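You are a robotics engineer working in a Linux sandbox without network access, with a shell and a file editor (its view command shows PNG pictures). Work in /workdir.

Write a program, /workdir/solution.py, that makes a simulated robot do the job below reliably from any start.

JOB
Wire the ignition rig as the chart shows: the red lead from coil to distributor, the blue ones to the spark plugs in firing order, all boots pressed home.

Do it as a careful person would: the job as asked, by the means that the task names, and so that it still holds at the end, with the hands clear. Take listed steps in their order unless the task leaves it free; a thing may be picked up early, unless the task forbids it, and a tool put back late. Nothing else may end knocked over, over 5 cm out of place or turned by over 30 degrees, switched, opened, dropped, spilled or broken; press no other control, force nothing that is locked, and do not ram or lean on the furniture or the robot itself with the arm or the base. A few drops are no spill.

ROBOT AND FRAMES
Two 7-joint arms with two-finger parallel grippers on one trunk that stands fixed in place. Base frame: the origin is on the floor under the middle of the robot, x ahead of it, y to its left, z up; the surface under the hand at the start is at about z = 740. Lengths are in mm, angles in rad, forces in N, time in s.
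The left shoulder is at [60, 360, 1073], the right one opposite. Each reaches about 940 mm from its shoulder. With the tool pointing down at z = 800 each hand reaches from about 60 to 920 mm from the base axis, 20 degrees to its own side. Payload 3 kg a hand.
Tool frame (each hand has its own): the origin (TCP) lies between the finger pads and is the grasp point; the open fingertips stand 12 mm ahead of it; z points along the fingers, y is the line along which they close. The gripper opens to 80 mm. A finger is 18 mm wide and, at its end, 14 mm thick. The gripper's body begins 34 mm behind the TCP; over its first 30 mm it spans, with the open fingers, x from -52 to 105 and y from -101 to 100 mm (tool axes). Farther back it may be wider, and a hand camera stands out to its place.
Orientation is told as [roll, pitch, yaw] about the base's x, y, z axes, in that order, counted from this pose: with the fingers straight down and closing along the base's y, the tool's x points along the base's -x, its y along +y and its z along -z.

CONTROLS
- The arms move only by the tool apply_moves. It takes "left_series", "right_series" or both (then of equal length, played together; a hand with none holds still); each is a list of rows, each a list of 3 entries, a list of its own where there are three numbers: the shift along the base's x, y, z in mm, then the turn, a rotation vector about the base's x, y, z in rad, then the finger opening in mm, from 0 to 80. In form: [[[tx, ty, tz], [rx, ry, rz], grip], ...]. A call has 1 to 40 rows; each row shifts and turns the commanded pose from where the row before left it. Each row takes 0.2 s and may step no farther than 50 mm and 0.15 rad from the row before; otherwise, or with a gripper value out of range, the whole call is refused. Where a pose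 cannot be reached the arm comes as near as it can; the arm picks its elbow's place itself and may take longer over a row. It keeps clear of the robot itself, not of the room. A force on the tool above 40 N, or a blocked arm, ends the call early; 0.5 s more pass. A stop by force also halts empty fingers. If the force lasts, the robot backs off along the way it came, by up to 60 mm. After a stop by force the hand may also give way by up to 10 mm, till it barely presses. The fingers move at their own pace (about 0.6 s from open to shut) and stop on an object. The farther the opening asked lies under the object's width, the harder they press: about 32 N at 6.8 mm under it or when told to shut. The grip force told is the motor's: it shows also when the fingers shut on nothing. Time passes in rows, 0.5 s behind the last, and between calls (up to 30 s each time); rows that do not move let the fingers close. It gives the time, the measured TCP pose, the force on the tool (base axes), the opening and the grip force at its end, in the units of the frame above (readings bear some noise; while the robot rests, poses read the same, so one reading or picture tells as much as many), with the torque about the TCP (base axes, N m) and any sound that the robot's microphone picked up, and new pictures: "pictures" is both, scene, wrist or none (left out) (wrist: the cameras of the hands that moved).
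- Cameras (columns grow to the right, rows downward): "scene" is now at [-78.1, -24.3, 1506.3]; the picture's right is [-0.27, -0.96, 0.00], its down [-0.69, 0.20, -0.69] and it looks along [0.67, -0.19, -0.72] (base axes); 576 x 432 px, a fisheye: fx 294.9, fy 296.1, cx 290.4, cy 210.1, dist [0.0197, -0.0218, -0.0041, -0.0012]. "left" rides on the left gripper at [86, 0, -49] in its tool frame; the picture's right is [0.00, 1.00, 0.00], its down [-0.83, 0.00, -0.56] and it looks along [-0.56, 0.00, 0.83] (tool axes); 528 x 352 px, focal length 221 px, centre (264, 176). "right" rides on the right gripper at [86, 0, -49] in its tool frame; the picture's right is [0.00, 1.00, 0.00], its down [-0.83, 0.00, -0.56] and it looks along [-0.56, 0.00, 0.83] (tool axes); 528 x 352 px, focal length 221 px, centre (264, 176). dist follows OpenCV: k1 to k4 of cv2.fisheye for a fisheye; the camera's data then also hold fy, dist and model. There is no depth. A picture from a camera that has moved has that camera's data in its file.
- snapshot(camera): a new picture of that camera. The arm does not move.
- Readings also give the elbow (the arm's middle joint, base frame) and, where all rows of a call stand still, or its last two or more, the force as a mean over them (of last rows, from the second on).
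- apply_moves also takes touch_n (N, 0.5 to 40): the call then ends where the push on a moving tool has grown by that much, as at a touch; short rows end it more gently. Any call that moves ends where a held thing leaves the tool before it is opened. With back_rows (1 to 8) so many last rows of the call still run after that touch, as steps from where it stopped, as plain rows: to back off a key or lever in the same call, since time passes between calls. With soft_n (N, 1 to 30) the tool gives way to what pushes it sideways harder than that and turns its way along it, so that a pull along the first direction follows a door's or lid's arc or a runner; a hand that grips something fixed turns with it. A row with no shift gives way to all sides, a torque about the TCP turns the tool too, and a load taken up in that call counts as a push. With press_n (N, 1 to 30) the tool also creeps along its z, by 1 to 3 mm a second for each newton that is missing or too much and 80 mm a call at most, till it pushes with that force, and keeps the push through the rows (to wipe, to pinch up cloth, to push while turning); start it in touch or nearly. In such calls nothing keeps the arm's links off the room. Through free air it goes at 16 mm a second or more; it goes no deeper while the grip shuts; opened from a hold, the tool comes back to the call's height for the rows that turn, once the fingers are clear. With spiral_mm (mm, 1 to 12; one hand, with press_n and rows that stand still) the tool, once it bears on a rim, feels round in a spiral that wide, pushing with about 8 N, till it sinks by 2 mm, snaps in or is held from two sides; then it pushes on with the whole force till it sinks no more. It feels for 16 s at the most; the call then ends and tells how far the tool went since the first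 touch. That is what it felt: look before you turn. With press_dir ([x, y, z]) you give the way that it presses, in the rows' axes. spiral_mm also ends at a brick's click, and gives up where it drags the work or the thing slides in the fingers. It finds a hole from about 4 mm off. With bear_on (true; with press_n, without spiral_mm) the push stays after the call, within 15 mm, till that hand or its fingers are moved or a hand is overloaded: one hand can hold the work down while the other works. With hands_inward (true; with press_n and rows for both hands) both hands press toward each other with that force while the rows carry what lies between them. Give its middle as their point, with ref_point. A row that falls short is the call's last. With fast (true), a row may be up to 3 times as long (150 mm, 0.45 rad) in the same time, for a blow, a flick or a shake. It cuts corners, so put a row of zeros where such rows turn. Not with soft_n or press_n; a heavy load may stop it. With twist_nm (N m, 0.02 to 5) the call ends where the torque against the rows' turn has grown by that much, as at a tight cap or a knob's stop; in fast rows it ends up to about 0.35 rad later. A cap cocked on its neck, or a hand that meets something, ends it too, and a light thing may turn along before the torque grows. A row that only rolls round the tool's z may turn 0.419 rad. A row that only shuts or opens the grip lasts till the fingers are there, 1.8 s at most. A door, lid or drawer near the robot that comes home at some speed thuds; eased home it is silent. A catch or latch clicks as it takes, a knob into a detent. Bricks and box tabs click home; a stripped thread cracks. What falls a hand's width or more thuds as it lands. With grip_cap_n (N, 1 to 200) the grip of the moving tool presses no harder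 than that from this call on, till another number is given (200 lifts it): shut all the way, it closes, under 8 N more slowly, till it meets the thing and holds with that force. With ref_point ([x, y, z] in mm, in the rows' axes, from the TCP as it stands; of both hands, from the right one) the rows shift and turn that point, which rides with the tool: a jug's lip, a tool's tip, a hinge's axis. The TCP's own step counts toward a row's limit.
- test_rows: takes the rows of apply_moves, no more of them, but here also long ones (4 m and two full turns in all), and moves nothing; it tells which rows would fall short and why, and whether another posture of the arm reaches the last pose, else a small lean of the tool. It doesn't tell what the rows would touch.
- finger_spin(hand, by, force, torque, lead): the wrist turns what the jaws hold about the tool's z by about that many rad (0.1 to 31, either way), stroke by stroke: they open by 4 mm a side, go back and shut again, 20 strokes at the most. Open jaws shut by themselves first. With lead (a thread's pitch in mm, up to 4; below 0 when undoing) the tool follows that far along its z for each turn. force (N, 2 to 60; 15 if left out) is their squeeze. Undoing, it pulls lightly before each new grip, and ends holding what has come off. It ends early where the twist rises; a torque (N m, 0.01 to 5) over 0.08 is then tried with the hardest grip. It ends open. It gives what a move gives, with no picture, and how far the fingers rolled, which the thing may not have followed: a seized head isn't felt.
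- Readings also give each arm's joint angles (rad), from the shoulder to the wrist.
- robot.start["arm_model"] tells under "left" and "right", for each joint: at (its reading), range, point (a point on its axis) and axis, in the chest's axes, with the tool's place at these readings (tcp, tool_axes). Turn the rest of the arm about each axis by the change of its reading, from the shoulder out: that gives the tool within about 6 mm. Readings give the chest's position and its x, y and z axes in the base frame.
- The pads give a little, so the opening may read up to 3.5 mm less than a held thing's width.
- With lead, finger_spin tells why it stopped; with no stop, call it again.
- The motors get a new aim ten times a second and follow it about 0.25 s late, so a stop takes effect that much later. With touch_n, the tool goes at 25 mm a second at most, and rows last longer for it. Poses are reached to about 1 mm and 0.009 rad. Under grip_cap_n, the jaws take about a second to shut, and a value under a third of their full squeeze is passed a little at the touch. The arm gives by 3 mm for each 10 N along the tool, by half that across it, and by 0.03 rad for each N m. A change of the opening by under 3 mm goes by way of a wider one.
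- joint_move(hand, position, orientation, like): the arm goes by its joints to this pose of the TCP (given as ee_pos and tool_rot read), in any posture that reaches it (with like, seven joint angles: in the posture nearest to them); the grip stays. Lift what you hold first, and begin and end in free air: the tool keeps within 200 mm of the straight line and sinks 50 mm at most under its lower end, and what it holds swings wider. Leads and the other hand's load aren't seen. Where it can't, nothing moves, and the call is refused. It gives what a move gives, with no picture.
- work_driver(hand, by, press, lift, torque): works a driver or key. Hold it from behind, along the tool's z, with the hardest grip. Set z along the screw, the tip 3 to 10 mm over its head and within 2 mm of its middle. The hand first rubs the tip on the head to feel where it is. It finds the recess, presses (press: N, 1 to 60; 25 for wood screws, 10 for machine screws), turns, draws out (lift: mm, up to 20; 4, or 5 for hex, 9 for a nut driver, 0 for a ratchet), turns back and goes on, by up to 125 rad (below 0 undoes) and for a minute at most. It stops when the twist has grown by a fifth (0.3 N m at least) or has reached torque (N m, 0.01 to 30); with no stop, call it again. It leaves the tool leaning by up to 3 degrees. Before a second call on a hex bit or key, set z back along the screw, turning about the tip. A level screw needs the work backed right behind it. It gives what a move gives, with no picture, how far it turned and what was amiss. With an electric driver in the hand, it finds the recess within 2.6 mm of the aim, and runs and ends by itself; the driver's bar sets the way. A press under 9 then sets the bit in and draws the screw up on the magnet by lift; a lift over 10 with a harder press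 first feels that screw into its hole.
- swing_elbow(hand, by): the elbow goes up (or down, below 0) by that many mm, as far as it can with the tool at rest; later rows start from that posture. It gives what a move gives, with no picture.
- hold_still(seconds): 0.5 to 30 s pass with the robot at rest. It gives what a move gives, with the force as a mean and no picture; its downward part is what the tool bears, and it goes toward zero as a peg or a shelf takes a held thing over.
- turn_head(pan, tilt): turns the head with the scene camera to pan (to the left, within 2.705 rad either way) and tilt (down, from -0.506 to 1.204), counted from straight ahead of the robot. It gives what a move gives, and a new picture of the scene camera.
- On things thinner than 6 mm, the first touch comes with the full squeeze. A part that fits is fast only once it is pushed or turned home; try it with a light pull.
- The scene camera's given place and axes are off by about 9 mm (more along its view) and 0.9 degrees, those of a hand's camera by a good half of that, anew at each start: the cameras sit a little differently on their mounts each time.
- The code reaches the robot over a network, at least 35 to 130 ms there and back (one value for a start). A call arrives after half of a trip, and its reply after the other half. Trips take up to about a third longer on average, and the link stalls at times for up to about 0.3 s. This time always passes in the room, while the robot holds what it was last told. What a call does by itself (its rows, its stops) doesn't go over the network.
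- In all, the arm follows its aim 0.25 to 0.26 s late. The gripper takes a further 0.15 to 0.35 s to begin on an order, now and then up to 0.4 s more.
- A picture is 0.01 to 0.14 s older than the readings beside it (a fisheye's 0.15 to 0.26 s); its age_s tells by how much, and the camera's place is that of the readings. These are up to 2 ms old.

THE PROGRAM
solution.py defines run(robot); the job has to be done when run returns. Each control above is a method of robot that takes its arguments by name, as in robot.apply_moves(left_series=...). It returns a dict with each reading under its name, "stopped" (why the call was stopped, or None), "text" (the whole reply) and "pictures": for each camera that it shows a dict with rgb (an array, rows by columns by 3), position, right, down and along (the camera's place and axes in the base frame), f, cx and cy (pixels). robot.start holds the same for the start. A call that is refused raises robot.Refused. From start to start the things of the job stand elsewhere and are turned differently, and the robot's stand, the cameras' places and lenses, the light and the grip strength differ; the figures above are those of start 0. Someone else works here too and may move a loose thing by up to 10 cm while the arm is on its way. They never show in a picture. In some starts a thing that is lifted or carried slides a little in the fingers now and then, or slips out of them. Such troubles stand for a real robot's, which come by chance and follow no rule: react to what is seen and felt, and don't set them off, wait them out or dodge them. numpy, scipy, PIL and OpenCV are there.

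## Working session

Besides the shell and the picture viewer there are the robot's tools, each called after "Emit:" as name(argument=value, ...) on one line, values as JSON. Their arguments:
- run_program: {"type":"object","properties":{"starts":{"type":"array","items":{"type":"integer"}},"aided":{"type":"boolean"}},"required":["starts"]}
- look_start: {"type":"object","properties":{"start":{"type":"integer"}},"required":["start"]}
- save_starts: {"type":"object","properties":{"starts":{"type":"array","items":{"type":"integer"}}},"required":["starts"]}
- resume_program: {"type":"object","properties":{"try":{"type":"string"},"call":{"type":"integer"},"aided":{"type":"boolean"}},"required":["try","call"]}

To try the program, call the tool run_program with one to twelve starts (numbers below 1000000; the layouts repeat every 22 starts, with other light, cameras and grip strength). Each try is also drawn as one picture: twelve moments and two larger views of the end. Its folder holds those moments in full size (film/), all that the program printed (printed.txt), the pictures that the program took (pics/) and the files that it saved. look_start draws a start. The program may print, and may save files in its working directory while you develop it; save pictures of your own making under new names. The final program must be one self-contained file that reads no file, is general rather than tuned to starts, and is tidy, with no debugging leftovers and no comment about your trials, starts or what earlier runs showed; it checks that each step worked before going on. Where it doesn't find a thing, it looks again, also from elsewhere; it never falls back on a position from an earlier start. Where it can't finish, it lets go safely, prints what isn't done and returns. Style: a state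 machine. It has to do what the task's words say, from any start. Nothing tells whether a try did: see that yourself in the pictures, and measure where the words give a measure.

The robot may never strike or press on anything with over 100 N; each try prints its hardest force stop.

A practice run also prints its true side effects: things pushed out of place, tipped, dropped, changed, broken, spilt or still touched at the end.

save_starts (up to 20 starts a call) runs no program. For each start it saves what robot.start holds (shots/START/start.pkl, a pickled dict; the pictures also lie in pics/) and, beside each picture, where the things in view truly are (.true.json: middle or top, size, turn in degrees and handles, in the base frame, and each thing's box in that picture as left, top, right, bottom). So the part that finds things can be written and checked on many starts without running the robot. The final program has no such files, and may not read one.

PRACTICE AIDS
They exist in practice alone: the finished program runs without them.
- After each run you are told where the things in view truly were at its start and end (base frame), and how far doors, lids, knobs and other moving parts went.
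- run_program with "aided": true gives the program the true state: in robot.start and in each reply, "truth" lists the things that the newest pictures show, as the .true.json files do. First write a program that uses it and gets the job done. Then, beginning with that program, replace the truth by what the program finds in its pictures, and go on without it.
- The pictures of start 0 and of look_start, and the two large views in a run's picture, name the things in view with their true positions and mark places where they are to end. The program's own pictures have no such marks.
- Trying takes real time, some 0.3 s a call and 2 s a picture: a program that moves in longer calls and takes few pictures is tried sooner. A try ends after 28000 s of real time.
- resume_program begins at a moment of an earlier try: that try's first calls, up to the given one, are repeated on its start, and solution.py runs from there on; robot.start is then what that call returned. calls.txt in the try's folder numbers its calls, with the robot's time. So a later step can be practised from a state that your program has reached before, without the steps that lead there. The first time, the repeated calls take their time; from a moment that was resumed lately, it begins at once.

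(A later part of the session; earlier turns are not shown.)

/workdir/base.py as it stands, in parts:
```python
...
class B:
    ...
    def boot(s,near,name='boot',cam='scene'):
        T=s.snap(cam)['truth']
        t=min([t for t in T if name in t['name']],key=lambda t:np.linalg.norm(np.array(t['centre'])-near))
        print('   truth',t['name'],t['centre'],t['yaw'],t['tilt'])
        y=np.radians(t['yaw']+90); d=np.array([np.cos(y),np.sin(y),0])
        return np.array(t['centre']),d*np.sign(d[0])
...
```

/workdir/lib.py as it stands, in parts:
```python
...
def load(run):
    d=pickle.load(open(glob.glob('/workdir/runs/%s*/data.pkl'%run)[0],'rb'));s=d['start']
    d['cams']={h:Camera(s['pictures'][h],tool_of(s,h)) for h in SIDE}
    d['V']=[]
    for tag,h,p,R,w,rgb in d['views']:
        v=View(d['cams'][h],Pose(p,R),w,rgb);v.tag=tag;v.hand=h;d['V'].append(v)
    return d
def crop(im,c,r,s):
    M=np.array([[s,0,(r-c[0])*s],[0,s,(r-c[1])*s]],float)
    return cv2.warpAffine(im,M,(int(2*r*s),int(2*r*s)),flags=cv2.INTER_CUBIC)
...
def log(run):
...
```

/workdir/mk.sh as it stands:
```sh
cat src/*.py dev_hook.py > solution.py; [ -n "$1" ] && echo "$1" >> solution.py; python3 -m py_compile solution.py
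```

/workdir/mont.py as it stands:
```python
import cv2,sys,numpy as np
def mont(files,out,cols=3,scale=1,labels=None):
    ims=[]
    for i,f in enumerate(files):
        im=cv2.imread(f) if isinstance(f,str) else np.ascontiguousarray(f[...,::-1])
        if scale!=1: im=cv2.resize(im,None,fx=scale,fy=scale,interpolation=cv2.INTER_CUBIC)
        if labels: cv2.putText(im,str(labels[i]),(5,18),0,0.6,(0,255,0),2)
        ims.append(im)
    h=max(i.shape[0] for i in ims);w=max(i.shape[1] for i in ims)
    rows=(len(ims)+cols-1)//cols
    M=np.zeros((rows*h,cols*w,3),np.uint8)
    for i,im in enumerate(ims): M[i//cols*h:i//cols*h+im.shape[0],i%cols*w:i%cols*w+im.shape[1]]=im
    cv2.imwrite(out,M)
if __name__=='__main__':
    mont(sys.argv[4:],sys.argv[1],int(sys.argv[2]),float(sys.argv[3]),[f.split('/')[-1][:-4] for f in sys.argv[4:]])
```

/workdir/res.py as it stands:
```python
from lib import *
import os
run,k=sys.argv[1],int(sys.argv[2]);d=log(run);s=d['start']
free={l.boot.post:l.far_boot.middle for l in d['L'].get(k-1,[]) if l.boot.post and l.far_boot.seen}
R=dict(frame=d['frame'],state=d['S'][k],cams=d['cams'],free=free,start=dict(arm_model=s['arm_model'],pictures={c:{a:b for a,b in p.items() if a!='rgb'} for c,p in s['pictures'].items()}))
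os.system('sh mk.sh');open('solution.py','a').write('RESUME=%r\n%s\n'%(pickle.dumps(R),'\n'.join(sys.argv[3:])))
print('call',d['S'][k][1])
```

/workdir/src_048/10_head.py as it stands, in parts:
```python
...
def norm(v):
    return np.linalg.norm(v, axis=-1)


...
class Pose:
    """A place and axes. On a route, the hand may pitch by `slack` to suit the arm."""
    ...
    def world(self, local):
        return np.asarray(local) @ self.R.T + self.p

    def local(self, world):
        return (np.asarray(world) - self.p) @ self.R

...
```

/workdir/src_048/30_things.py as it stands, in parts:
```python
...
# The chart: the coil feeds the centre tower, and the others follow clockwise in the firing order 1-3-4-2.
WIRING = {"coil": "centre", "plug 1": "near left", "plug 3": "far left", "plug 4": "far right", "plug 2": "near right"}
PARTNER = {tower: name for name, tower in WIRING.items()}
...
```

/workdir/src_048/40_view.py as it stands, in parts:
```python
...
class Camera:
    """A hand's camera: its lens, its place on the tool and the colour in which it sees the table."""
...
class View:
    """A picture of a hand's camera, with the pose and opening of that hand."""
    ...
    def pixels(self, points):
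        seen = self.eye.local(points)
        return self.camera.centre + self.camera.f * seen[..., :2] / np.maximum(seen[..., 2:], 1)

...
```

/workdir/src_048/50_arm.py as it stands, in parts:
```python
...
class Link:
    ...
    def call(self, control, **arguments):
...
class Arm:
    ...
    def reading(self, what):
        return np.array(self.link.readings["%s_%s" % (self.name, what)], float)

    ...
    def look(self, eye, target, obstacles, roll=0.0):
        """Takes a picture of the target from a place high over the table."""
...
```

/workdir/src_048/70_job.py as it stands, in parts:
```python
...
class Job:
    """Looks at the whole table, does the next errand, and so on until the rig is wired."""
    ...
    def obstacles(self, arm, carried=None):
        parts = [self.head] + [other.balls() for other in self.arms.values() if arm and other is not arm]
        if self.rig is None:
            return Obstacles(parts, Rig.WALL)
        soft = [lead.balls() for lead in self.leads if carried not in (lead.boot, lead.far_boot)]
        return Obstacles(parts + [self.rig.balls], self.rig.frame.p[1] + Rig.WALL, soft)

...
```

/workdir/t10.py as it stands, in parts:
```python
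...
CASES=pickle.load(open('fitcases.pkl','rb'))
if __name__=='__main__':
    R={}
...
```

```bash
cd /workdir && cut -c1-210 runs/048_start130/log.txt | head -90
```

```text
rig [657.1 -59.9 740. ] -0.22
  S0 #50 t105 views 9 cpu 5 r -131,-174,9@-38--153,-205,9@-29R | b -29,414,8@-22--46,350,9@-21R | b -124,240,8@17--97,179,9@18R | b -127,125,8@26--91,68,9@26R | b -122,-26,8@6--109,-63,9@15R
E1 aside  left grip -0.20 back 0 cost 0.9 from [-127, 125, 16] to [-7, 658, 19] cpu 4
  S1 #104 t194 views 9 cpu 5 r -131,-173,9@-40--153,-205,9@-29R | b -3,656,12@0--2,561,9@-14R | b -124,240,8@18--97,179,9@18R | b -29,415,10@-21--46,350,9@-20R | b -122,-26,8@6--109,-63,9@15R
E2 make room  left grip -0.20 back 0 cost 1.9 from [-29, 415, 17] to [-8, 518, 19] cpu 3
  S2 #156 t277 views 9 cpu 4 r -130,-174,9@-39--154,-205,9@-29R | b -124,240,8@18--97,178,9@19R | b -121,-26,8@6--109,-63,9@15R | b -6,516,10@-2--1,427,9@-12R | b -3,655,12@-1--3,560,10@-13R
E3 aside  left grip 0.35 back 0 cost 2.4 from [-124, 240, 16] to [-83, 398, 19] cpu 1
  S3 #207 t357 views 9 cpu 4 r -131,-174,9@-40--154,-206,9@-28R | b -83,397,8@-2--85,297,9@-18R | b -6,517,8@-2--1,427,9@-13R | b -4,656,8@-3--3,560,9@-14R | b -121,-26,8@6--109,-63,9@15R
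E4 aside  right grip 0.35 back 0 cost 0.9 from [-132, -172, 17] to [-50, -244, 19] cpu 1
  S4 #257 t437 views 9 cpu 5 r -74,-334,12@-34--48,-245,9@-19L | b -82,397,8@-3--84,297,9@-18R | b -115,-5,10@50--96,-17,13@15XL | b -5,517,8@-2--1,427,9@-12R | b -3,656,12@0--2,561,9@-14R
E5 uncross -1  left grip 0.05 back 106 cost 9.2 from [-198, -51, 16] to [-215, 249, 19] cpu 2
  S5 #307 t518 views 9 cpu 4 r -73,-334,11@-32--48,-244,11@-22L | b -6,517,8@-2--2,427,9@-12R | b -101,216,10@13--105,251,9@1L | b -83,397,8@-3--85,297,9@-18R | b -4,656,12@-1--3,560,9@-15R
E6 turn over by 1.4  left grip -0.20 back 0 cost 10.6 from [-101, 216, 17] to [-159, 246, 94] cpu 1
     #341 joint_move heard=None stopped=stopped (left hand): the held thing left the tool; the commanded pose 
carry: stopped (left hand): the held thing left the tool; the commanded pose is now the measured one
  S6 #351 t590 views 9 cpu 5 r -75,-334,12@-35--49,-245,9@-18L | b -83,397,8@-3--85,297,9@-18R | b -100,211,9@12--103,253,9@4L | b -5,517,9@-2--1,428,9@-13R | b -3,656,12@-0--3,561,9@-14R
E7 turn over by 1.2  left grip -0.20 back 0 cost 7.7 from [-100, 211, 16] to [-159, 256, 86] cpu 4
  S7 #404 t680 views 9 cpu 5 r -75,-334,10@-29--49,-245,9@-19L | b -82,397,8@-3--85,297,9@-18R | b -4,655,12@-1--2,560,9@-15R | b -123,207,8@-9--168,72,9@-38R | b -5,517,9@-2--1,427,9@-13R
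E8 seat coil right grip 0.35 back 0 cost 0.0 from [-50, -244, 17] to [-74, -120, 53] cpu 0
  S8 #456 t764 views 9 cpu 4 r coil--185,-285,11@-66R | b -124,207,8@-9--168,73,9@-37R | b -83,397,8@-3--85,297,9@-17R | b -5,517,8@-2--2,427,9@-12R | b -4,656,11@-1--3,561,9@-14R
E9 seat centre right grip 0.72 back 0 cost 0.0 from [-186, -284, 19] to [0, -7, 149] cpu 0
  S9 #503 t848 views 11 cpu 4 b -5,517,10@-2--1,427,9@-14R | b -124,207,8@-9--167,73,8@-38R | b -4,655,12@1--2,561,9@-15R | b -82,397,8@-3--84,297,9@-17R
E10 seat plug 2 left grip 0.35 back 0 cost 0.0 from [-124, 207, 16] to [-89, 229, 53] cpu 0
  S10 #562 t949 views 11 cpu 4 b plug 2--252,50,9@-84R | b -6,517,9@-1--2,427,9@-13R | b -4,655,12@0--3,560,9@-14R | b -83,397,8@-3--85,297,9@-19R
E11 seat plug 4 left grip 0.35 back 0 cost 0.0 from [-83, 397, 16] to [-89, 137, 53] cpu 0
  S11 #622 t1044 views 11 cpu 4 b plug 2--252,50,9@-86R | b plug 4--273,-45,9@-91R | b -5,517,9@-2--2,427,9@-12R | b -3,656,12@-0--3,561,9@-15R
E12 seat plug 3 left grip 0.35 back 0 cost 0.0 from [-5, 517, 16] to [-89, 183, 53] cpu 1
  S12 #682 t1139 views 11 cpu 5 b plug 2--252,49,9@-86R | b plug 4--273,-45,9@-92R | b plug 3--256,-7,9@-79R | b -4,655,13@-0--2,560,9@-14R
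E13 seat plug 1 left grip 0.35 back 0 cost 0.0 from [-4, 655, 20] to [-90, 275, 52] cpu 0
  S13 #743 t1234 views 8 cpu 4 b plug 1--217,92,9@-65R | b plug 4--272,-45,9@-93R | b plug 2--252,49,9@-83R | b plug 3--257,-7,9@-79R
E14 seat near left left grip 0.72 back 0 cost 5.3 from [-217, 94, 17] to [-22, 30, 149] cpu 2
     #789 spiral ['the left tool went since the first touch: [-0.1, 0.0, -5.1]', 'stopped in row 5 (left hand): it sank and bears again, or is held from two sides; the commanded pose is now the measured one']
  S14 #799 t1331 views 8 cpu 4 b plug 3--257,-7,9@-80R | b plug 4--273,-46,9@-92R | b plug 2--252,49,9@-83R
E15 seat far left left grip 0.72 back 0 cost 8.0 from [-257, -5, 17] to [21, 30, 149] cpu 1
     #832 apply_moves heard=None stopped=stopped in row 8 (left hand): the force on the tool changed by as much
     #844 spiral ['the left tool went since the first touch: [0.6, -2.4, -14.9]', 'stopped in row 5 (left hand): it sank and bears again, or is held from two sides; the commanded pose is now the measured one']
     #847 spiral ['the left tool went since the first touch: [0.3, -0.8, -8.1]', 'stopped in row 5 (left hand): it sank and bears again, or is held from two sides; the commanded pose is now the measured one']
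     #850 spiral ['the left tool went since the first touch: [1.5, -7.6, -14.6]', 'stopped in row 5 (left hand): it sank and bears again, or is held from two sides; the commanded pose is now the measured one']
seat: the boot does not go home on the far left
     #858 force left [-0.9, 0.7, 6.7] [-257, -5, 27]
  S15 #868 t1482 views 14 cpu 8 b plug 4--248,16,14@-150R | b plug 2--244,51,9@-84R | b plug 3--313,-19,9@-103R
    AJAR {'plug 1': [2.03, 0.82]}
E16 seat anew plug 1 left grip 0.35 back 0 cost 0.0 from [-48, 273, 55] to [-74, 275, 52] cpu 0
     #915 joint_move heard=pop stopped=None
  S16 #924 t1574 views 14 cpu 9 b plug 4--249,16,14@-149R | b plug 3--314,-19,9@-103R | b plug 2--245,51,9@-85R
E17 seat far left left grip 0.72 back 0 cost 0.0 from [-313, -17, 17] to [21, 30, 149] cpu 0
     #984 force left [-1.4, 2.7, 4.4] [22, 29, 144]
     #985 spiral ['the left tool went since the first touch: [1.2, 3.1, -15.5]', 'stopped in row 5 (left hand): it sank and bears again, or is held from two sides; the commanded pose is now the measured one']
     #987 force left [-0.7, 2.0, 4.9] [23, 27, 143]
     #988 spiral ['the left tool went since the first touch: [-0.1, 3.3, -16.9]', 'stopped in row 5 (left hand): it sank and bears again, or is held from two sides; the commanded pose is now the measured one']
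     #991 spiral ['the left tool went since the first touch: [0.9, -0.3, -14.9]', 'stopped in row 5 (left hand): it sank and bears again, or is held from two sides; the commanded pose is now the measured one']
seat: the boot does not go home on the far left
  S17 #1010 t1692 views 8 cpu 3 b plug 2--238,50,9@-84R | b plug 3--347,121,20@121R | b plug 4--94,118,14@-72L
    AJAR {'plug 1': [2.39, 0.72]}
E18 seat anew plug 1 left grip 0.35 back 0 cost 0.0 from [-43, 273, 54] to [-74, 275, 52] cpu 0
     #1042 joint_move heard=pop stopped=None
  S18 #1051 t1756 views 8 cpu 3 b plug 2--238,50,9@-83R | b plug 4--94,118,14@-72L | b plug 3--347,121,21@121R
E19 draw  right grip 0.05 back 0 cost 0.2 from [-346, 119, 28] to [-265, -1, 23] cpu 1
  S19 #1101 t1834 views 8 cpu 3 b plug 3--270,2,9@164R | b plug 2--192,48,9@-69R | b plug 4--92,120,12@-74R
E20 draw by cable  right grip 0.05 back 82 cost 2.2 from [-223, 15, 50] to [-254, 54, 23] cpu 1
  S20 #1150 t1904 views 8 cpu 3 b plug 2--192,52,8@-68R | b plug 4--94,119,13@-70R | b plug 3--308,49,9@138L
E21 seat far left left grip 0.72 back 0 cost 7.3 from [-307, 48, 17] to [21, 30, 149] cpu 0
     #1192 spiral ['the left tool went since the first touch: [2.5, -3.5, -14.3]', 'stopped in row 5 (left hand): it sank and bears again, or is held from two sides; the commanded pose is now the measured one']
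     #1195 spiral ['the left tool went since the first touch: [1.6, -0.5, -13.3]', 'stopped in row 5 (left hand): it sank and bears again, or is held from two sides; the commanded pose is now the measured one']
     #1198 spiral ['the left tool went since the first touch: [2.3, -4.7, -13.8]', 'stopped in row 5 (left hand): it sank and bears again, or is held from two sides; the commanded pose is now the measured one']
seat: the boot does not go home on the far left
  S21 #1215 t2031 views 8 cpu 3 b plug 2--192,53,9@-69R | b plug 4--83,107,13@-70L | b plug 3--296,55,13@132L
E22 seat far left left grip 0.72 back 0 cost 7.3 from [-295, 54, 20] to [21, 30, 148] cpu 0
     #1257 spiral ['the left tool went since the first touch: [-0.4, 9.7, -26.0]', 'stopped in row 5 (left hand): it sank and bears again, or is held from two sides; the commanded pose is now the measured one']
     #1260 spiral ['the left tool went since the first touch: [-5.0, 13.2, -28.2]', 'stopped in row 5 (left hand): it sank and bears again, or is held from two sides; the commanded pose is now the measured one'
     #1263 spiral ['the left tool went since the first touch: [0.0, 10.2, -21.8]', 'stopped in row 5 (left hand): it sank and bears again, or is held from two sides; the commanded pose is now the measured one']
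seat: the boot does not go home on the far left
  S22 #1280 t2141 views 8 cpu 4 b plug 2--192,53,9@-69R | b plug 4--83,107,14@-70L | b plug 3--289,59,16@135L
E23 draw  right grip 0.05 back 0 cost 1.3 from [-288, 57, 23] to [-265, -1, 23] cpu 1
  S23 #1325 t2217 views 8 cpu 4 b plug 2--191,53,9@-70R | b plug 3--270,23,11@155R | b plug 4--83,108,12@-70L
E24 draw by cable  right grip 0.05 back 70 cost 1.9 from [-220, 22, 39] to [-268, 69, 23] cpu 1
     #1366 force right [1.9, 2.2, 4.5] [-266, 69, 25]
  S24 #1374 t2292 views 8 cpu 3 b plug 2--192,53,9@-70R | b plug 4--91,109,13@-73L | b plug 3--313,88,19@126L
E25 seat far left left grip 0.72 back 0 cost 7.2 from [-311, 86, 26] to [21, 30, 148] cpu 1
     #1416 spiral ['the left tool went since the first touch: [3.1, -4.2, -12.4]', 'stopped in row 5 (left hand): it sank and bears again, or is held from two sides; the commanded pose is now the measured one']
     #1419 spiral ['the left tool went since the first touch: [2.4, -1.5, -11.4]', 'stopped in row 5 (left hand): it sank and bears again, or is held from two sides; the commanded pose is now the measured one']
     #1422 spiral ['the left tool went since the first touch: [1.0, 13.7, -30.4]', 'stopped in row 5 (left hand): it sank and bears again, or is held from two sides; the commanded pose is now the measured one']
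seat: the boot does not go home on the far left
  S25 #1439 t2412 views 8 cpu 4 b plug 2--190,69,9@-76R | b plug 4--85,108,13@-72L | b plug 3--293,73,10@140R
E26 draw by cable  right grip 0.05 back 70 cost 1.9 from [-246, 53, 36] to [-268, 69, 23] cpu 1
  S26 #1487 t2485 views 8 cpu 4 b plug 2--189,69,9@-70R | b plug 4--86,109,13@-71L | b plug 3--312,89,17@126R
E27 draw  right grip 0.05 back 0 cost 0.2 from [-311, 88, 25] to [-265, -1, 23] cpu 1
  S27 #1531 t2555 views 8 cpu 4 b plug 2--189,68,9@-70R | b plug 3--268,26,11@153R | b plug 4--86,109,13@-70L
E28 draw by cable  right grip 0.05 back 70 cost 1.9 from [-218, 24, 38] to [-268, 69, 23] cpu 1
  S28 #1580 t2626 views 8 cpu 4 b plug 2--189,69,9@-70R | b plug 4--93,112,13@-74L | b plug 3--313,84,19@125L
```

```bash
cd /workdir && cat pv.py; cat lib.py; cat sh.sh
```

```text
from lib import *
run=sys.argv[1];ims=[];D={}
y0,y1=(int(v) for v in sys.argv[2].split(','))
for a in sys.argv[3:]:
    s,k=map(int,a.split(':'))
    if s not in D: D={s:log('%s_start%d'%(run,s))}
    d=D[s];im=plan_view([full(l) for l in sorted(d['L'][k],key=lambda l:(l.colour=='blue',l.boot.post or 'z'))],d['C'],.8,y0,y1)[:-40];cv2.putText(im,a,(im.shape[1]-70,345),0,.6,(255,255,255));ims.append(im)
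mont(ims,'v/a.png',max(1500//ims[0].shape[1],1))
import glob,pickle,time,sys
exec(''.join(open(f).read() for f in sorted(glob.glob('/workdir/src/*.py'))))
from mont import mont
np.set_printoptions(precision=2,suppress=True,linewidth=200)
def tool_of(r,h): return Pose(np.array(r[h+'_ee_pos'],float),Rotation.from_euler('xyz',r[h+'_tool_rot']).as_matrix()@Arm.FLIP)
def load(run):
    d=pickle.load(open(glob.glob('/workdir/runs/%s*/data.pkl'%run)[0],'rb'));s=d['start']
    d['cams']={h:Camera(s['pictures'][h],tool_of(s,h)) for h in SIDE}
    d['V']=[]
    for tag,h,p,R,w,rgb in d['views']:
        v=View(d['cams'][h],Pose(p,R),w,rgb);v.tag=tag;v.hand=h;d['V'].append(v)
    return d
def crop(im,c,r,s):
    M=np.array([[s,0,(r-c[0])*s],[0,s,(r-c[1])*s]],float)
    return cv2.warpAffine(im,M,(int(2*r*s),int(2*r*s)),flags=cv2.INTER_CUBIC)
def prep(run):
    d=load(run);inv=lambda v:(np.abs(v.pixels(d['cap']+[0,0,118])-[264,125])<[230,105]).all()
    F,m=calibrate([v for v in d['V'] if v.tag in('cal','find','post','survey') and inv(v)],Pose(d['cap'],np.eye(3)))
    d['rig']=Rig(F);print(F.p,m)
    for h,c in d['cams'].items():
        P=F.world(grid(range(-330,-60,10),range(-400,500,10),[0]))
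        c.white=np.median(np.vstack([sample(np.float32(v.rgb),v.pixels(P))[sample(v.unhidden,v.pixels(P))==1] for v in d['V'][:28] if v.hand==h]),0)
    return d
def cmp(b,T,C):
    t=min((t for t in T if 'boot' in t['name']),key=lambda t:norm(np.array(t['centre'])-b.middle))
    y=np.degrees(np.arctan2(b.axis[1],b.axis[0]))
    return '%s %s err %s yaw %.0f err %.1f tilt %.0f/%d'%(b.mould.colour[:3],(b.middle-C).round(),(b.middle-t['centre']).round(1),y,(y-t['yaw'])%180-90,np.degrees(np.arcsin(b.axis[2])),90-t['tilt'])
COL=[(255,255,0),(0,255,0),(255,0,255),(0,255,255),(255,255,255),(255,128,0)]
def draw(v,paths,s=1.5):
    im=cv2.resize(v.rgb,None,fx=s,fy=s)
    for p,c in zip(paths,COL*3): cv2.polylines(im,[np.int32(((v.pixels(p)+.5)*s-.5)*16)],False,c,1,cv2.LINE_AA,4)
    return im
def plan_view(paths,C,s=1.0,y0=450,y1=-350):
    im=np.full((int(500*s),int((y0-y1)*s),3),30,np.uint8)
    for x in range(-400,100,100): im[int((80-x)*s)]=70;cv2.putText(im,str(x),(0,int((80-x)*s)),0,.35,(200,200,200))
    for y in range((y1//100+1)*100,y0,100): im[:,int((y0-y)*s)]=70;cv2.putText(im,str(y),(int((y0-y)*s),10),0,.35,(200,200,200))
    for p,c in zip(paths,COL*3):
        p=p-C;q=np.int32(np.column_stack([y0-p[:,1],80-p[:,0]])*s);cv2.polylines(im,[q],False,c,1,cv2.LINE_AA)
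        for k in range(5,len(p),11): cv2.putText(im,'%d'%p[k,2],tuple(q[k].tolist()),0,.35,c)
    return im
class FakeRobot:
    class Refused(Exception): pass
    def __init__(s,start): s.start=start
def fakejob(start,rig):
    J=Job(FakeRobot(start));J.rig=rig;r=J.link.readings=dict(start)
    for h,a in J.arms.items():
        P=a.joints.pose(a.REST);r[h+'_joint angles']=a.REST;r[h+'_ee_pos']=P.p;r[h+'_tool_rot']=Rotation.from_matrix(P.R@a.FLIP).as_euler('xyz')
    return J
def tell(J):
    e=J.errand;rel=lambda p:(p-J.rig.frame.p).round()
    print(e.kind,e.post.name if e.post else '',e.hand,e.hold.grip.lean*e.hold.grip.facing,e.hold.back,round(e.cost,1),rel(e.hold.pose.p),rel(e.legs[-1][-1].p))
def log(run):
    d=pickle.load(open(sorted(glob.glob('/workdir/runs/%s/log.pkl'%run))[-1],'rb'));s=d['start']
    if 'arm_model' not in s or 'left' not in s['pictures']: s=d['start']=pickle.load(open('/workdir/shots/0/start.pkl','rb'))
    C={h:Camera(s['pictures'][h],tool_of(s,h)) for h in SIDE}
    for h,c in C.items(): c.mount=Pose(*d['cams'][h][:2]);c.white=d['cams'][h][2]
    d['V']=[];d['rig']=Rig(Pose(*d['frame']));d['C']=d['frame'][0]
    for tag,h,p,R,w,png,T in d['views']:
        v=View(C[h],Pose(p,R),w,cv2.imdecode(png,1));v.tag=tag;v.hand=h;v.T=T;d['V'].append(v)
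    M={'black':BLACK,'orange':ORANGE}
    d['L']={e[1]:[Lead(c,*[Boot(M[b[0]],*b[1:]) for b in B],p) for c,p,B in e[2]] for e in d['ev'] if e[0]=='leads'}
    d['S']={e[4]:e for e in d['ev'] if e[0]=='state'}
    d['tag']=lambda t:[v for v in d['V'] if v.tag==t]
    return d
def job_at(d,k):
    J=fakejob(d['start'],d['rig']);J.scene=Scene(d['tag']('survey%d'%k));_,_,J.seated,J.last_seen,J.errands=d['S'][k];J.leads=d['L'].get(k,[]);return J
def full(l): return np.vstack([l.boot.mouth,l.path,l.far_boot.mouth])
import os
if os.path.exists('/workdir/v/a.png'): os.remove('/workdir/v/a.png')
def moved(leads,by):
    mb=lambda b:Boot(b.mould,b.mouth+by,b.axis,b.post)
    return [Lead(l.colour,mb(l.boot),mb(l.far_boot),l.path+by) for l in leads]
CAPS=[(607,-109),(607,-59),(657,-209),(657,-9),(707,-159),(707,-9),(757,-209),(757,-109)]
def truth(d,k):
    """true boots (colour, rel centre, id of lead) in survey k"""
    out=[]
    for v in d['tag']('survey%d'%k):
        for t in v.T or []:
            if 'boot' in t['name'] and all(norm(np.array(t['centre'])-o[1])>6 for o in out): out.append((t['name'].split()[0],np.array(t['centre']),t))
    return out
def line(L,C):
    return ' | '.join(l.colour[0]+' '+'-'.join(b.post or '?'*(not b.seen)+'%d,%d,%d@%.0f'%(*(b.middle-C).round(),np.degrees(np.arctan2(b.axis[1],b.axis[0]))) for b in (l.boot,l.far_boot)) for l in L if len(l.posts)<2)
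def resurvey(d,k,run=None):
    J=job_at(d,k);V=J.scene.views;n0=(6 if J.seated.issuperset(Rig.PLUGS) else 9)+2*('centre' in J.seated)
    J.leads=d['L'].get(k-1,[]);J.free_ends={l.boot.post:l.far_boot.middle for l in J.leads if len(l.posts)==1 and l.far_boot.seen}
    for n in (n0,n0+6):
        J.scene=Scene(V[:n]);L=J.make_out_leads(n>n0)
        if len(L)==5: break
    J.leads=L;return J,n>n0
# usage: sh sh.sh RUN : compact logs
for f in runs/$1_start*; do echo "== ${f##*start}"; grep -v "^  S\|^rig\|^sim\|^All\|^view left" $f/log.txt | sed -e 's/ cpu .*//' -e 's/ from \[.*//' -e 's/grip //' -e 's/ back 0//' -e 's/ cost 0\.[0-9]//' -e 's/ cost / c/' -e 's/seat //' -e 's/ left 0.35//' -e 's/ \(left\|right\) 0.72//' -e 's/ right 0.35/ R/' -e 's/; the comm.*//' -e 's/heard=None stopped=stopped//' | tr '\n' ';' | sed 's/  */ /g'; echo; done
```

```bash
cd /workdir && export OMP_NUM_THREADS=1; python pv.py 048 380,-160 130:13 130:14 130:15 130:16 130:17 130:21; cut -c1-170 runs/048_start130/log.txt | tail -n +91 | grep -v spiral | head -50
```

```text
    AJAR {'plug 1': [2.45, 0.73]}
E29 seat anew plug 1 left grip 0.35 back 0 cost 0.0 from [-43, 274, 54] to [-74, 275, 52] cpu 1
     #1612 joint_move heard=pop stopped=None
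  S29 #1621 t2697 views 8 cpu 4 b plug 2--189,69,9@-71R | b plug 3--313,84,18@126L | b plug 4--93,112,13@-74L
E30 draw  right grip 0.05 back 0 cost 0.2 from [-312, 82, 26] to [-265, -1, 23] cpu 1
  S30 #1666 t2769 views 8 cpu 4 b plug 3--269,1,15@145R | b plug 2--189,69,9@-70R | b plug 4--92,113,11@-76L
E31 draw by cable  right grip 0.05 back 34 cost 2.2 from [-239, -16, 18] to [-246, 7, 23] cpu 1
grasp: the lead is no longer where it was
  S31 #1701 t2852 views 14 cpu 10 b plug 2--189,68,9@-70R | b plug 3--269,1,16@144R | b plug 4--92,113,12@-78R
E32 draw  right grip 0.05 back 0 cost 2.5 from [-267, 0, 23] to [-240, -26, 23] cpu 1
  S32 #1760 t2926 views 8 cpu 4 b plug 2--189,69,9@-71R | b plug 3--237,-26,13@156L | b plug 4--91,113,11@-76L
E33 draw by cable  left grip -0.05 back 142 cost 2.7 from [-226, 28, 44] to [-271, 141, 23] cpu 1
  S33 #1812 t3003 views 8 cpu 4 b plug 2--189,69,9@-69R | b plug 4--119,120,14@-93L | b plug 3--307,89,11@132R
E34 seat far left left grip 0.72 back 0 cost 11.0 from [-306, 88, 19] to [21, 30, 148] cpu 1
seat: the boot does not go home on the far left
  S34 #1877 t3123 views 8 cpu 4 b plug 2--186,73,9@-72R | b plug 4--83,107,12@-73L | b plug 3--293,85,14@126R
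E35 seat far left left grip 0.72 back 0 cost 13.1 from [-292, 83, 21] to [21, 29, 147] cpu 1
  S35 #1935 t3234 views 8 cpu 4 b plug 2--186,73,9@-70R | b plug 4--63,116,9@-60L
E36 draw by cable  right grip 0.05 back 58 cost 5.1 from [-102, 140, 36] to [-267, 36, 23] cpu 1
     #1966 apply_moves heard=None stopped=stopped in row 6 (right hand): the force on the tool changed by as muc
     #1966 force right [-2.7, -0.9, 5.3] [-102, 141, 54]
grasp: a finger has come down on something
     #1967 force right [-2.0, -1.5, 5.1] [-102, 141, 54]
  S36 #1973 t3296 views 8 cpu 3 b plug 2--186,73,9@-70R | b plug 4--60,115,9@-58L
    AJAR {'plug 1': [2.12, 0.74], 'plug 4': [2.06, 0.86]}
E37 seat anew plug 1 left grip 0.35 back 0 cost 0.0 from [-43, 274, 54] to [-74, 275, 52] cpu 0
     #2005 joint_move heard=pop stopped=None
  S37 #2014 t3359 views 8 cpu 3 b plug 2--186,73,9@-71R | b plug 4--61,115,9@-60L
E38 draw by cable  right grip 0.05 back 58 cost 7.5 from [-100, 139, 37] to [-267, 36, 23] cpu 1
     #2045 apply_moves heard=None stopped=stopped in row 6 (right hand): the force on the tool changed by as muc
grasp: a finger has come down on something
     #2046 force right [-0.3, -0.7, 5.7] [-101, 140, 54]
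  S38 #2052 t3420 views 8 cpu 4 b plug 2--186,73,9@-70R | b plug 4--60,115,9@-60L
    AJAR {'plug 4': [2.14, 0.85]}
E39 seat anew plug 4 left grip 0.05 back 0 cost 4.8 from [-49, 137, 54] to [-74, 137, 52] cpu 0
     #2085 joint_move heard=pop stopped=None
  S39 #2095 t3492 views 8 cpu 4 b plug 2--186,73,9@-69R | b plug 4--62,123,9@-68R
E40 draw by cable  left grip -0.05 back 46 cost 7.1 from [-89, 158, 25] to [-267, 24, 23] cpu 1
     #2124 force left [-4.9, 1.6, 17.7] [-89, 157, 53]
     #2125 apply_moves heard=None stopped=stopped in row 4 (left hand): the force on the tool changed by as much
     #2125 force left [-5.2, 1.2, 11.4] [-88, 157, 54]
grasp: a finger has come down on something
  S40 #2133 t3554 views 8 cpu 4 b plug 2--186,73,9@-70R | b plug 4--60,121,9@-62L
    AJAR {'plug 4': [2.09, 0.82]}
E41 seat anew plug 4 left grip 0.35 back 0 cost 0.0 from [-49, 136, 51] to [-74, 137, 52] cpu 0
     #2165 joint_move heard=pop stopped=None
  S41 #2174 t3623 views 8 cpu 4 b plug 2--186,73,9@-69R | b plug 4--68,128,9@-63L
E42 draw by cable  right grip 0.05 back 70 cost 6.2 from [-112, 148, 30] to [-268, 48, 23] cpu 2
     #2206 apply_moves heard=None stopped=stopped in row 7 (right hand): the force on the tool changed by as muc
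     #2206 force right [-1.8, -2.1, 7.9] [-111, 149, 48]
```

View /workdir/v/a.png

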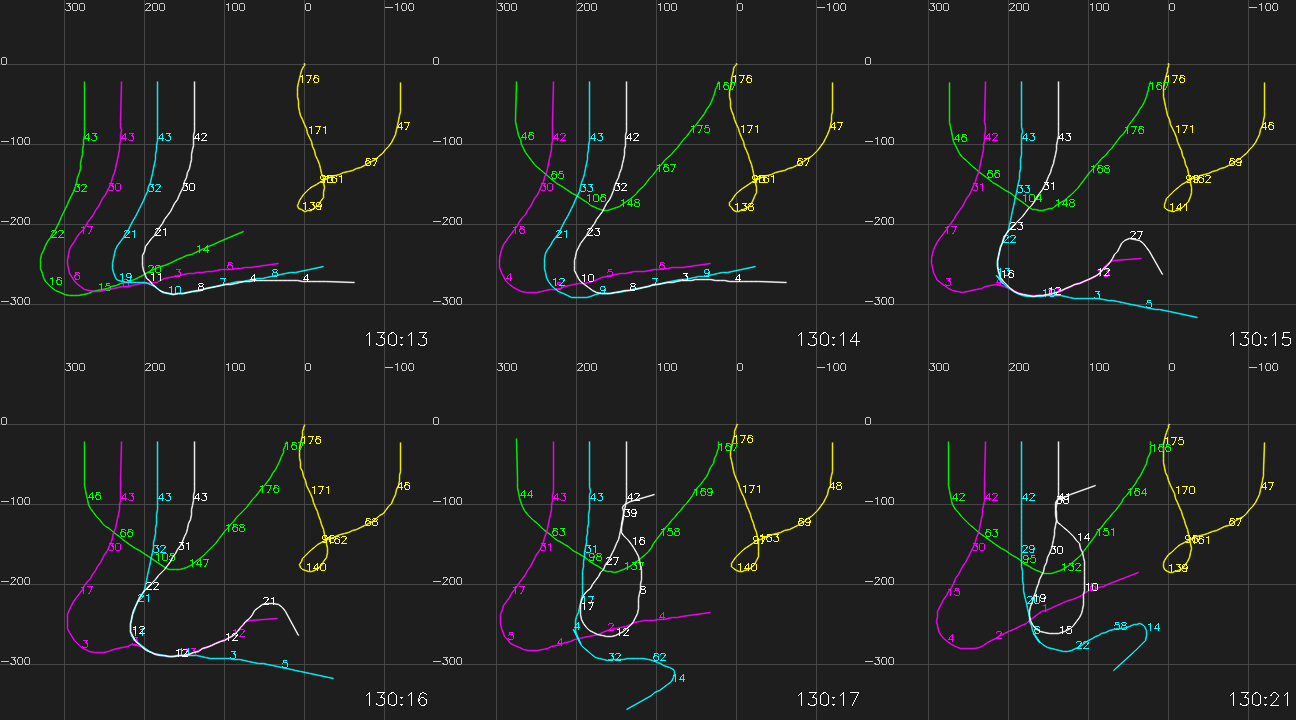

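```bash
cd /workdir && export OMP_NUM_THREADS=1; cat > t20.py <<'E'
from lib import *
import re
data=[]
for f in sorted(glob.glob('runs/02[345]_start*/log.pkl')):
    run=f.split('/')[1];d=log(run)
    names={int(m[1]):m[2] for m in (re.match(r'E(\d+) seat (?:anew )?((?:near|far) \w+|centre|coil|plug \d)',l) for l in open('runs/%s/log.txt'%run)) if m}
    for e in d['ev']:
        if e[0] in('carried','gripped'):
            v=d['V'][e[1]];k=int(v.tag[7:])
            if k not in names: continue
            c=[t for t in v.T or [] if e[2] in t['name'] and 'boot' in t['name']]
            t=min(c,key=lambda t:norm(np.array(t['centre'])-v.tool.p)) if c else None
            if t and norm(np.array(t['centre'])-v.tool.p)>30: t=None
            data.append(dict(run=run,k=k,kind=e[0],post=names[k],col=e[2],mouth=e[3],axis=e[4],t=t,tool=(v.tool.p,v.tool.R),w=v.width,rgb=v.rgb,cam=(v.camera.mount.p,v.camera.mount.R,v.camera.white,v.camera.f,v.camera.centre),frame=d['frame']))
pickle.dump(data,open('inhand.pkl','wb'));print(len(data),data[-1]['t'])
E
python t20.py; cat > t21.py <<'E'
from lib import *
D=pickle.load(open('inhand.pkl','rb'))
def view(e):
    c=Camera.__new__(Camera);c.mount=Pose(*e['cam'][:2]);c.white,c.f,c.centre=e['cam'][2:]
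    return View(c,Pose(*e['tool']),e['w'],e['rgb'])
if __name__=='__main__':
  ims=[]
  for post in ('centre','near left','far left','far right','near right'):
    E=[e for e in D if e['post']==post and e['kind']=='carried' and e['t']]
    off=np.array([Pose(*e['tool']).local(e['t']['centre'])-(e['mouth']-18*e['axis']) for e in E]);tl=np.array([e['t']['tilt'] for e in E])
    print(post,len(E),'off mean',off.mean(0),'sd',off.std(0),'tilt',np.sort(tl)[::-1][:12])
    for i in np.argsort(-tl)[[0,1,10]]:
        e=E[i];v=view(e);im=crop(v.rgb,v.pixels(v.tool.world(e['mouth']-10*e['axis'])),75,2.);cv2.putText(im,'%s %s t%d'%(e['run'][4:],post,tl[i]),(3,15),0,.5,(255,255,0));ims.append(im)
  mont([ims[3*i+j] for j in range(3) for i in range(5)],'v/a.png',5)
E
python t21.py
```

```text
725 {'name': 'black tower boot', 'centre': [634.0, -134.0, 885.0], 'size': [19.0, 18.0, 36.0], 'yaw': 178.0, 'tilt': 1, 'foot_top_z': [867.0, 903.0]}
centre 36 off mean [ 0.21  0.07 -0.41] sd [0.55 0.3  0.41] tilt [9 6 6 5 5 4 4 4 3 3 2 2]
near left 36 off mean [ 0.85 -0.07 -0.09] sd [0.66 0.39 0.7 ] tilt [34 21  8  8  6  5  4  4  4  4  4  4]
far left 35 off mean [ 1.05 -0.04 -0.65] sd [0.9  0.37 0.9 ] tilt [10  9  7  7  6  6  5  4  4  3  3  3]
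far right 35 off mean [ 0.8   0.15 -0.46] sd [0.63 0.32 0.53] tilt [7 7 5 5 4 4 4 3 3 2 2 2]
near right 35 off mean [ 0.43  0.21 -0.02] sd [0.5  0.36 0.6 ] tilt [17  6  4  4  3  2  2  2  2  1  1  1]
```

View /workdir/v/a.png

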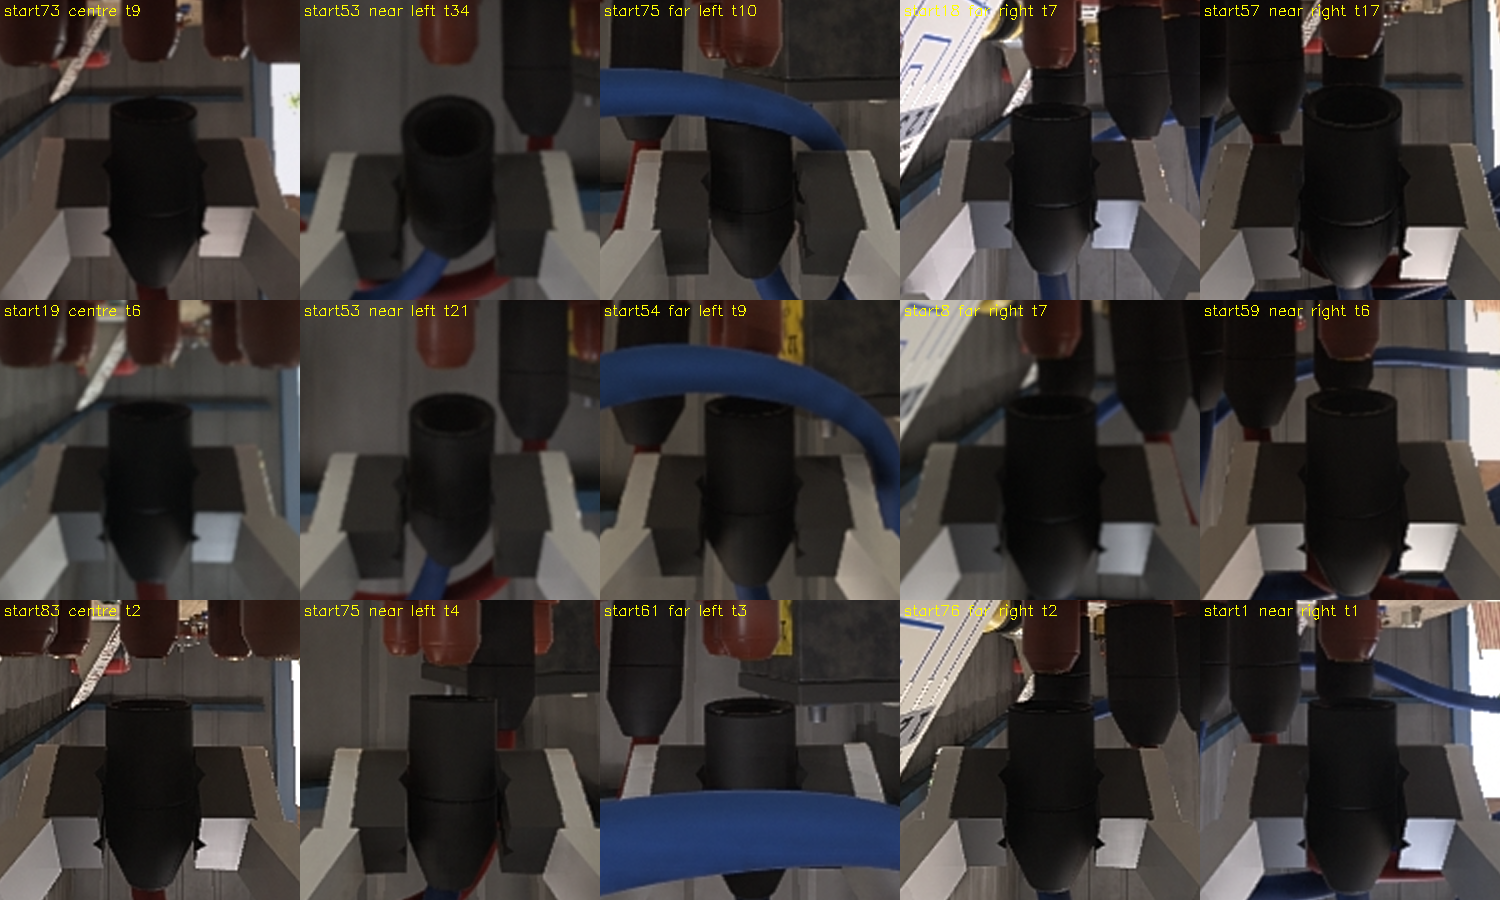

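```bash
cd /workdir && export OMP_NUM_THREADS=1; sed -n '828,846p' runs/048_start130/calls.txt | tr '\n' ';'; cat > pre7.txt <<'E'
Job.run=lambda J:None
def PRE(J):
    a=J.arms[HAND];a.opening=0
    r=J.link.call('snapshot',camera=HAND);P=a.pose
    cv2.imwrite('h.png',r['pictures'][HAND]['rgb'][...,::-1])
    t=min((t for t in r['truth'] if 'boot' in t['name']),key=lambda t:norm(np.array(t['centre'])-P.p))
    o=J.arms['right' if HAND=='left' else 'left'];o.opening=80
    v=o.look(P.p+EYE,P.p,J.obstacles(o));cv2.imwrite('o.png',v.rgb[...,::-1])
    print(P.p,P.local(t['centre']),t['tilt'],a.width,a.reading('grip_force'),a.reading('force'))
HAND='left';EYE=np.array([-120,-150,170.])
E
python res.py 048_start130 14 "$(cat pre7.txt)"
```

```text
828 1347.9 s snapshot;829 1349.5 s joint_move;830 1349.6 s snapshot;831 1350.8 s joint_move;832 1353.3 s apply_moves;833 1354.5 s apply_moves;834 1356.8 s apply_moves;835 1358.1 s joint_move;836 1359.7 s joint_move;837 1362.2 s joint_move;838 1363.7 s joint_move;839 1366.7 s joint_move;840 1368.3 s joint_move;841 1369.7 s joint_move;842 1370.7 s joint_move;843 1371.7 s joint_move;844 1377.8 s apply_moves;845 1379.5 s apply_moves;846 1380.5 s joint_move;call 799
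```

Emit:
resume_program(try="048_start130", call=842, aided=true)

```text
start 130: the program ran to its end; ended at 1375 s after 4 calls; force stops 0; side effects: ig lead0 a is still touched; ig lead0 is still touched; ig lead2 is still touched; picture: runs/049_start130/film.png
truly, at the start (base frame, mm): blue ignition lead middle [498.0, 368.0, 744.0]; black tower boot middle [612.0, 291.0, 749.0], turned -111.0 degrees; orange plug boot middle [628.0, 355.0, 748.0], turned -111.0 degrees; blue ignition lead middle [425.0, 111.0, 744.0]; black tower boot middle [561.0, 120.0, 749.0], turned -72.0 degrees; orange plug boot middle [534.0, 181.0, 748.0], turned -72.0 degrees; blue ignition lead middle [433.0, -20.0, 744.0]; black tower boot middle [567.0, 10.0, 749.0], turned -64.0 degrees; orange plug boot middle [532.0, 66.0, 748.0], turned -64.0 degrees; blue ignition lead middle [417.0, -128.0, 747.0]; black tower boot middle [550.0, -122.0, 750.0], turned -75.0 degrees; orange plug boot middle [537.0, -85.0, 748.0], turned -84.0 degrees; red ignition lead middle [407.0, -179.0, 746.0]; black tower boot middle [505.0, -265.0, 749.0], turned -118.0 degrees; black tower boot middle [527.0, -233.0, 749.0], turned -127.0 degrees; wiring chart middle [845.0, 67.0, 873.0], turned -84.0 degrees
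truly, at the end (base frame, mm): blue ignition lead middle [595.0, 21.0, 856.0]; black tower boot middle [680.0, -42.0, 884.0], turned -3.0 degrees; orange plug boot middle [610.0, 123.0, 785.0], turned -90.0 degrees; blue ignition lead middle [432.0, 63.0, 757.0]; black tower boot middle [389.0, -106.0, 749.0], turned -179.0 degrees; orange plug boot middle [610.0, 77.0, 785.0], turned -90.0 degrees; blue ignition lead middle [545.0, 60.0, 846.0]; black tower boot middle [634.0, -37.0, 860.0], turned -5.0 degrees; orange plug boot middle [610.0, 214.0, 785.0], turned -88.0 degrees; blue ignition lead middle [436.0, 157.0, 755.0]; black tower boot middle [406.0, -11.0, 749.0], turned -174.0 degrees; orange plug boot middle [610.0, 169.0, 785.0], turned -90.0 degrees; red ignition lead middle [550.0, -92.0, 863.0]; black tower boot middle [657.0, -60.0, 860.0], turned 177.0 degrees; black tower boot middle [617.0, -180.0, 785.0], turned -91.0 degrees; wiring chart middle [845.0, 67.0, 873.0], turned -84.0 degrees
[678.  -30.6 888.5] [-4.9 -0.2 12.4] 18 17.3 23.0 [-0.9  0.3  0.2]
sim 1375 real 11 cpu 1 setbacks 0 errands 14
```

```bash
cd /workdir && export OMP_NUM_THREADS=1; python - <<'E'
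from lib import *
d=log('048_start130')
h=cv2.imread('runs/049_start130/h.png')[...,::-1];o=cv2.imread('runs/049_start130/o.png')[...,::-1]
v=d['tag']('grasp15')[1];b=[l for l in d['L'][14] if l.boot.post=='plug 3'][0].far_boot
print(d['start']['left_width'])
mont([crop(v.rgb,v.pixels(b.middle),100,2.5),crop(h,(264,110),100,2.5),crop(o,(264,176),62.5,4)],'v/a.png',3)
E
grep -c "force on the tool changed" runs/0{25,29,48}_start*/log.txt | tr '\n' ' ' | sed 's/runs\///g;s/\/log.txt//g'; grep -h -B1 -A2 "in row [78].*force on the tool changed" runs/0{25,29,48}_start*/log.txt | cut -c1-110 | grep -v "^  S" | head -40
```

```text
80.1
025_start66:1 025_start67:0 025_start71:0 025_start73:0 025_start75:1 025_start76:0 025_start79:7 025_start80:0 025_start81:4 025_start83:1 025_start86:1 025_start87:0 029_start101:1 029_start103:1 029_start104:0 029_start106:0 029_start107:0 029_start89:0 029_start90:1 029_start91:2 029_start94:0 029_start96:0 029_start98:0 029_start99:0 048_start110:1 048_start114:0 048_start115:0 048_start116:2 048_start117:0 048_start118:0 048_start119:2 048_start122:0 048_start124:0 048_start127:0 048_start130:5 048_start131:1 E14 seat far left left grip 0.72 back 0 cost 5.9 from [-254, 5, 17] to [21, 30, 149] cpu 1
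     #819 apply_moves heard=None stopped=stopped in row 8 (left hand): the force on the tool changed by as muc
E15 seat far right right grip 0.72 back 0 cost 2.6 from [-264, -46, 17] to [22, -30, 149] cpu 0
--
E15 seat far left left grip 0.72 back 0 cost 5.6 from [-249, -9, 17] to [21, 30, 149] cpu 1
     #864 apply_moves heard=None stopped=stopped in row 8 (left hand): the force on the tool changed by as muc
    carried w 18.2 true-held [ 1.9 -0.2  0.2] tilt 10 vs 0
--
     #584 force left [2.9, -2.0, 17.0] [-89, 149, 44]
     #585 apply_moves heard=None stopped=stopped in row 8 (left hand): the force on the tool changed by as muc
     #585 force left [-3.0, -3.8, 10.0] [-92, 146, 22]
     #586 force left [-1.3, -3.2, 10.9] [-92, 147, 23]
--
E11 draw by cable  right grip 0.05 back 46 cost 4.8 from [-126, 170, 14] to [-267, 136, 23] cpu 1
     #628 apply_moves heard=None stopped=stopped in row 8 (right hand): the force on the tool changed by as mu
     #628 force right [-0.2, -1.2, 4.9] [-124, 170, 24]
grasp: a finger has come down on something
--
E16 draw by cable  right grip 0.05 back 46 cost 6.0 from [-125, 170, 14] to [-267, 111, 23] cpu 1
     #818 apply_moves heard=None stopped=stopped in row 8 (right hand): the force on the tool changed by as mu
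     #818 force right [2.3, 0.3, 5.1] [-125, 171, 22]
     #821 force right [-5.3, -0.9, -2.7] [-127, 170, 59]
--
E9 draw by cable  right grip 0.05 back 46 cost 2.1 from [-113, 189, 28] to [-267, 68, 23] cpu 1
     #539 apply_moves heard=None stopped=stopped in row 8 (right hand): the force on the tool changed by as mu
     #539 force right [-0.5, -0.4, 7.0] [-111, 190, 43]
grasp: a finger has come down on something
--
E16 draw by cable  right grip 0.05 back 58 cost 8.2 from [-279, 91, 13] to [-268, 5, 23] cpu 1
     #937 apply_moves heard=None stopped=stopped in row 8 (right hand): the force on the tool changed by as mu
E17 seat far left left grip 0.72 back 0 cost 0.0 from [-269, -50, 34] to [21, 30, 149] cpu 1
--
E6 seat coil right grip 0.35 back 0 cost 6.6 from [-48, -153, 16] to [-74, -120, 53] cpu 1
     #369 apply_moves heard=None stopped=stopped in row 8 (right hand): the force on the tool changed by as mu
     #375 joint_move heard=thud stopped=stopped (right hand): the held thing left the tool; the commanded pose
carry: stopped (right hand): the held thing left the tool; the commanded pose is now the measured one
--
E12 seat near left left grip 0.72 back 0 cost 8.3 from [-228, 88, 19] to [-22, 30, 149] cpu 2
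     #694 apply_moves heard=None stopped=stopped in row 8 (left hand): the force on the tool changed by as muc
E13 seat far left left grip 0.72 back 0 cost 0.0 from [-245, 4, 24] to [21, 30, 149] cpu 1
```

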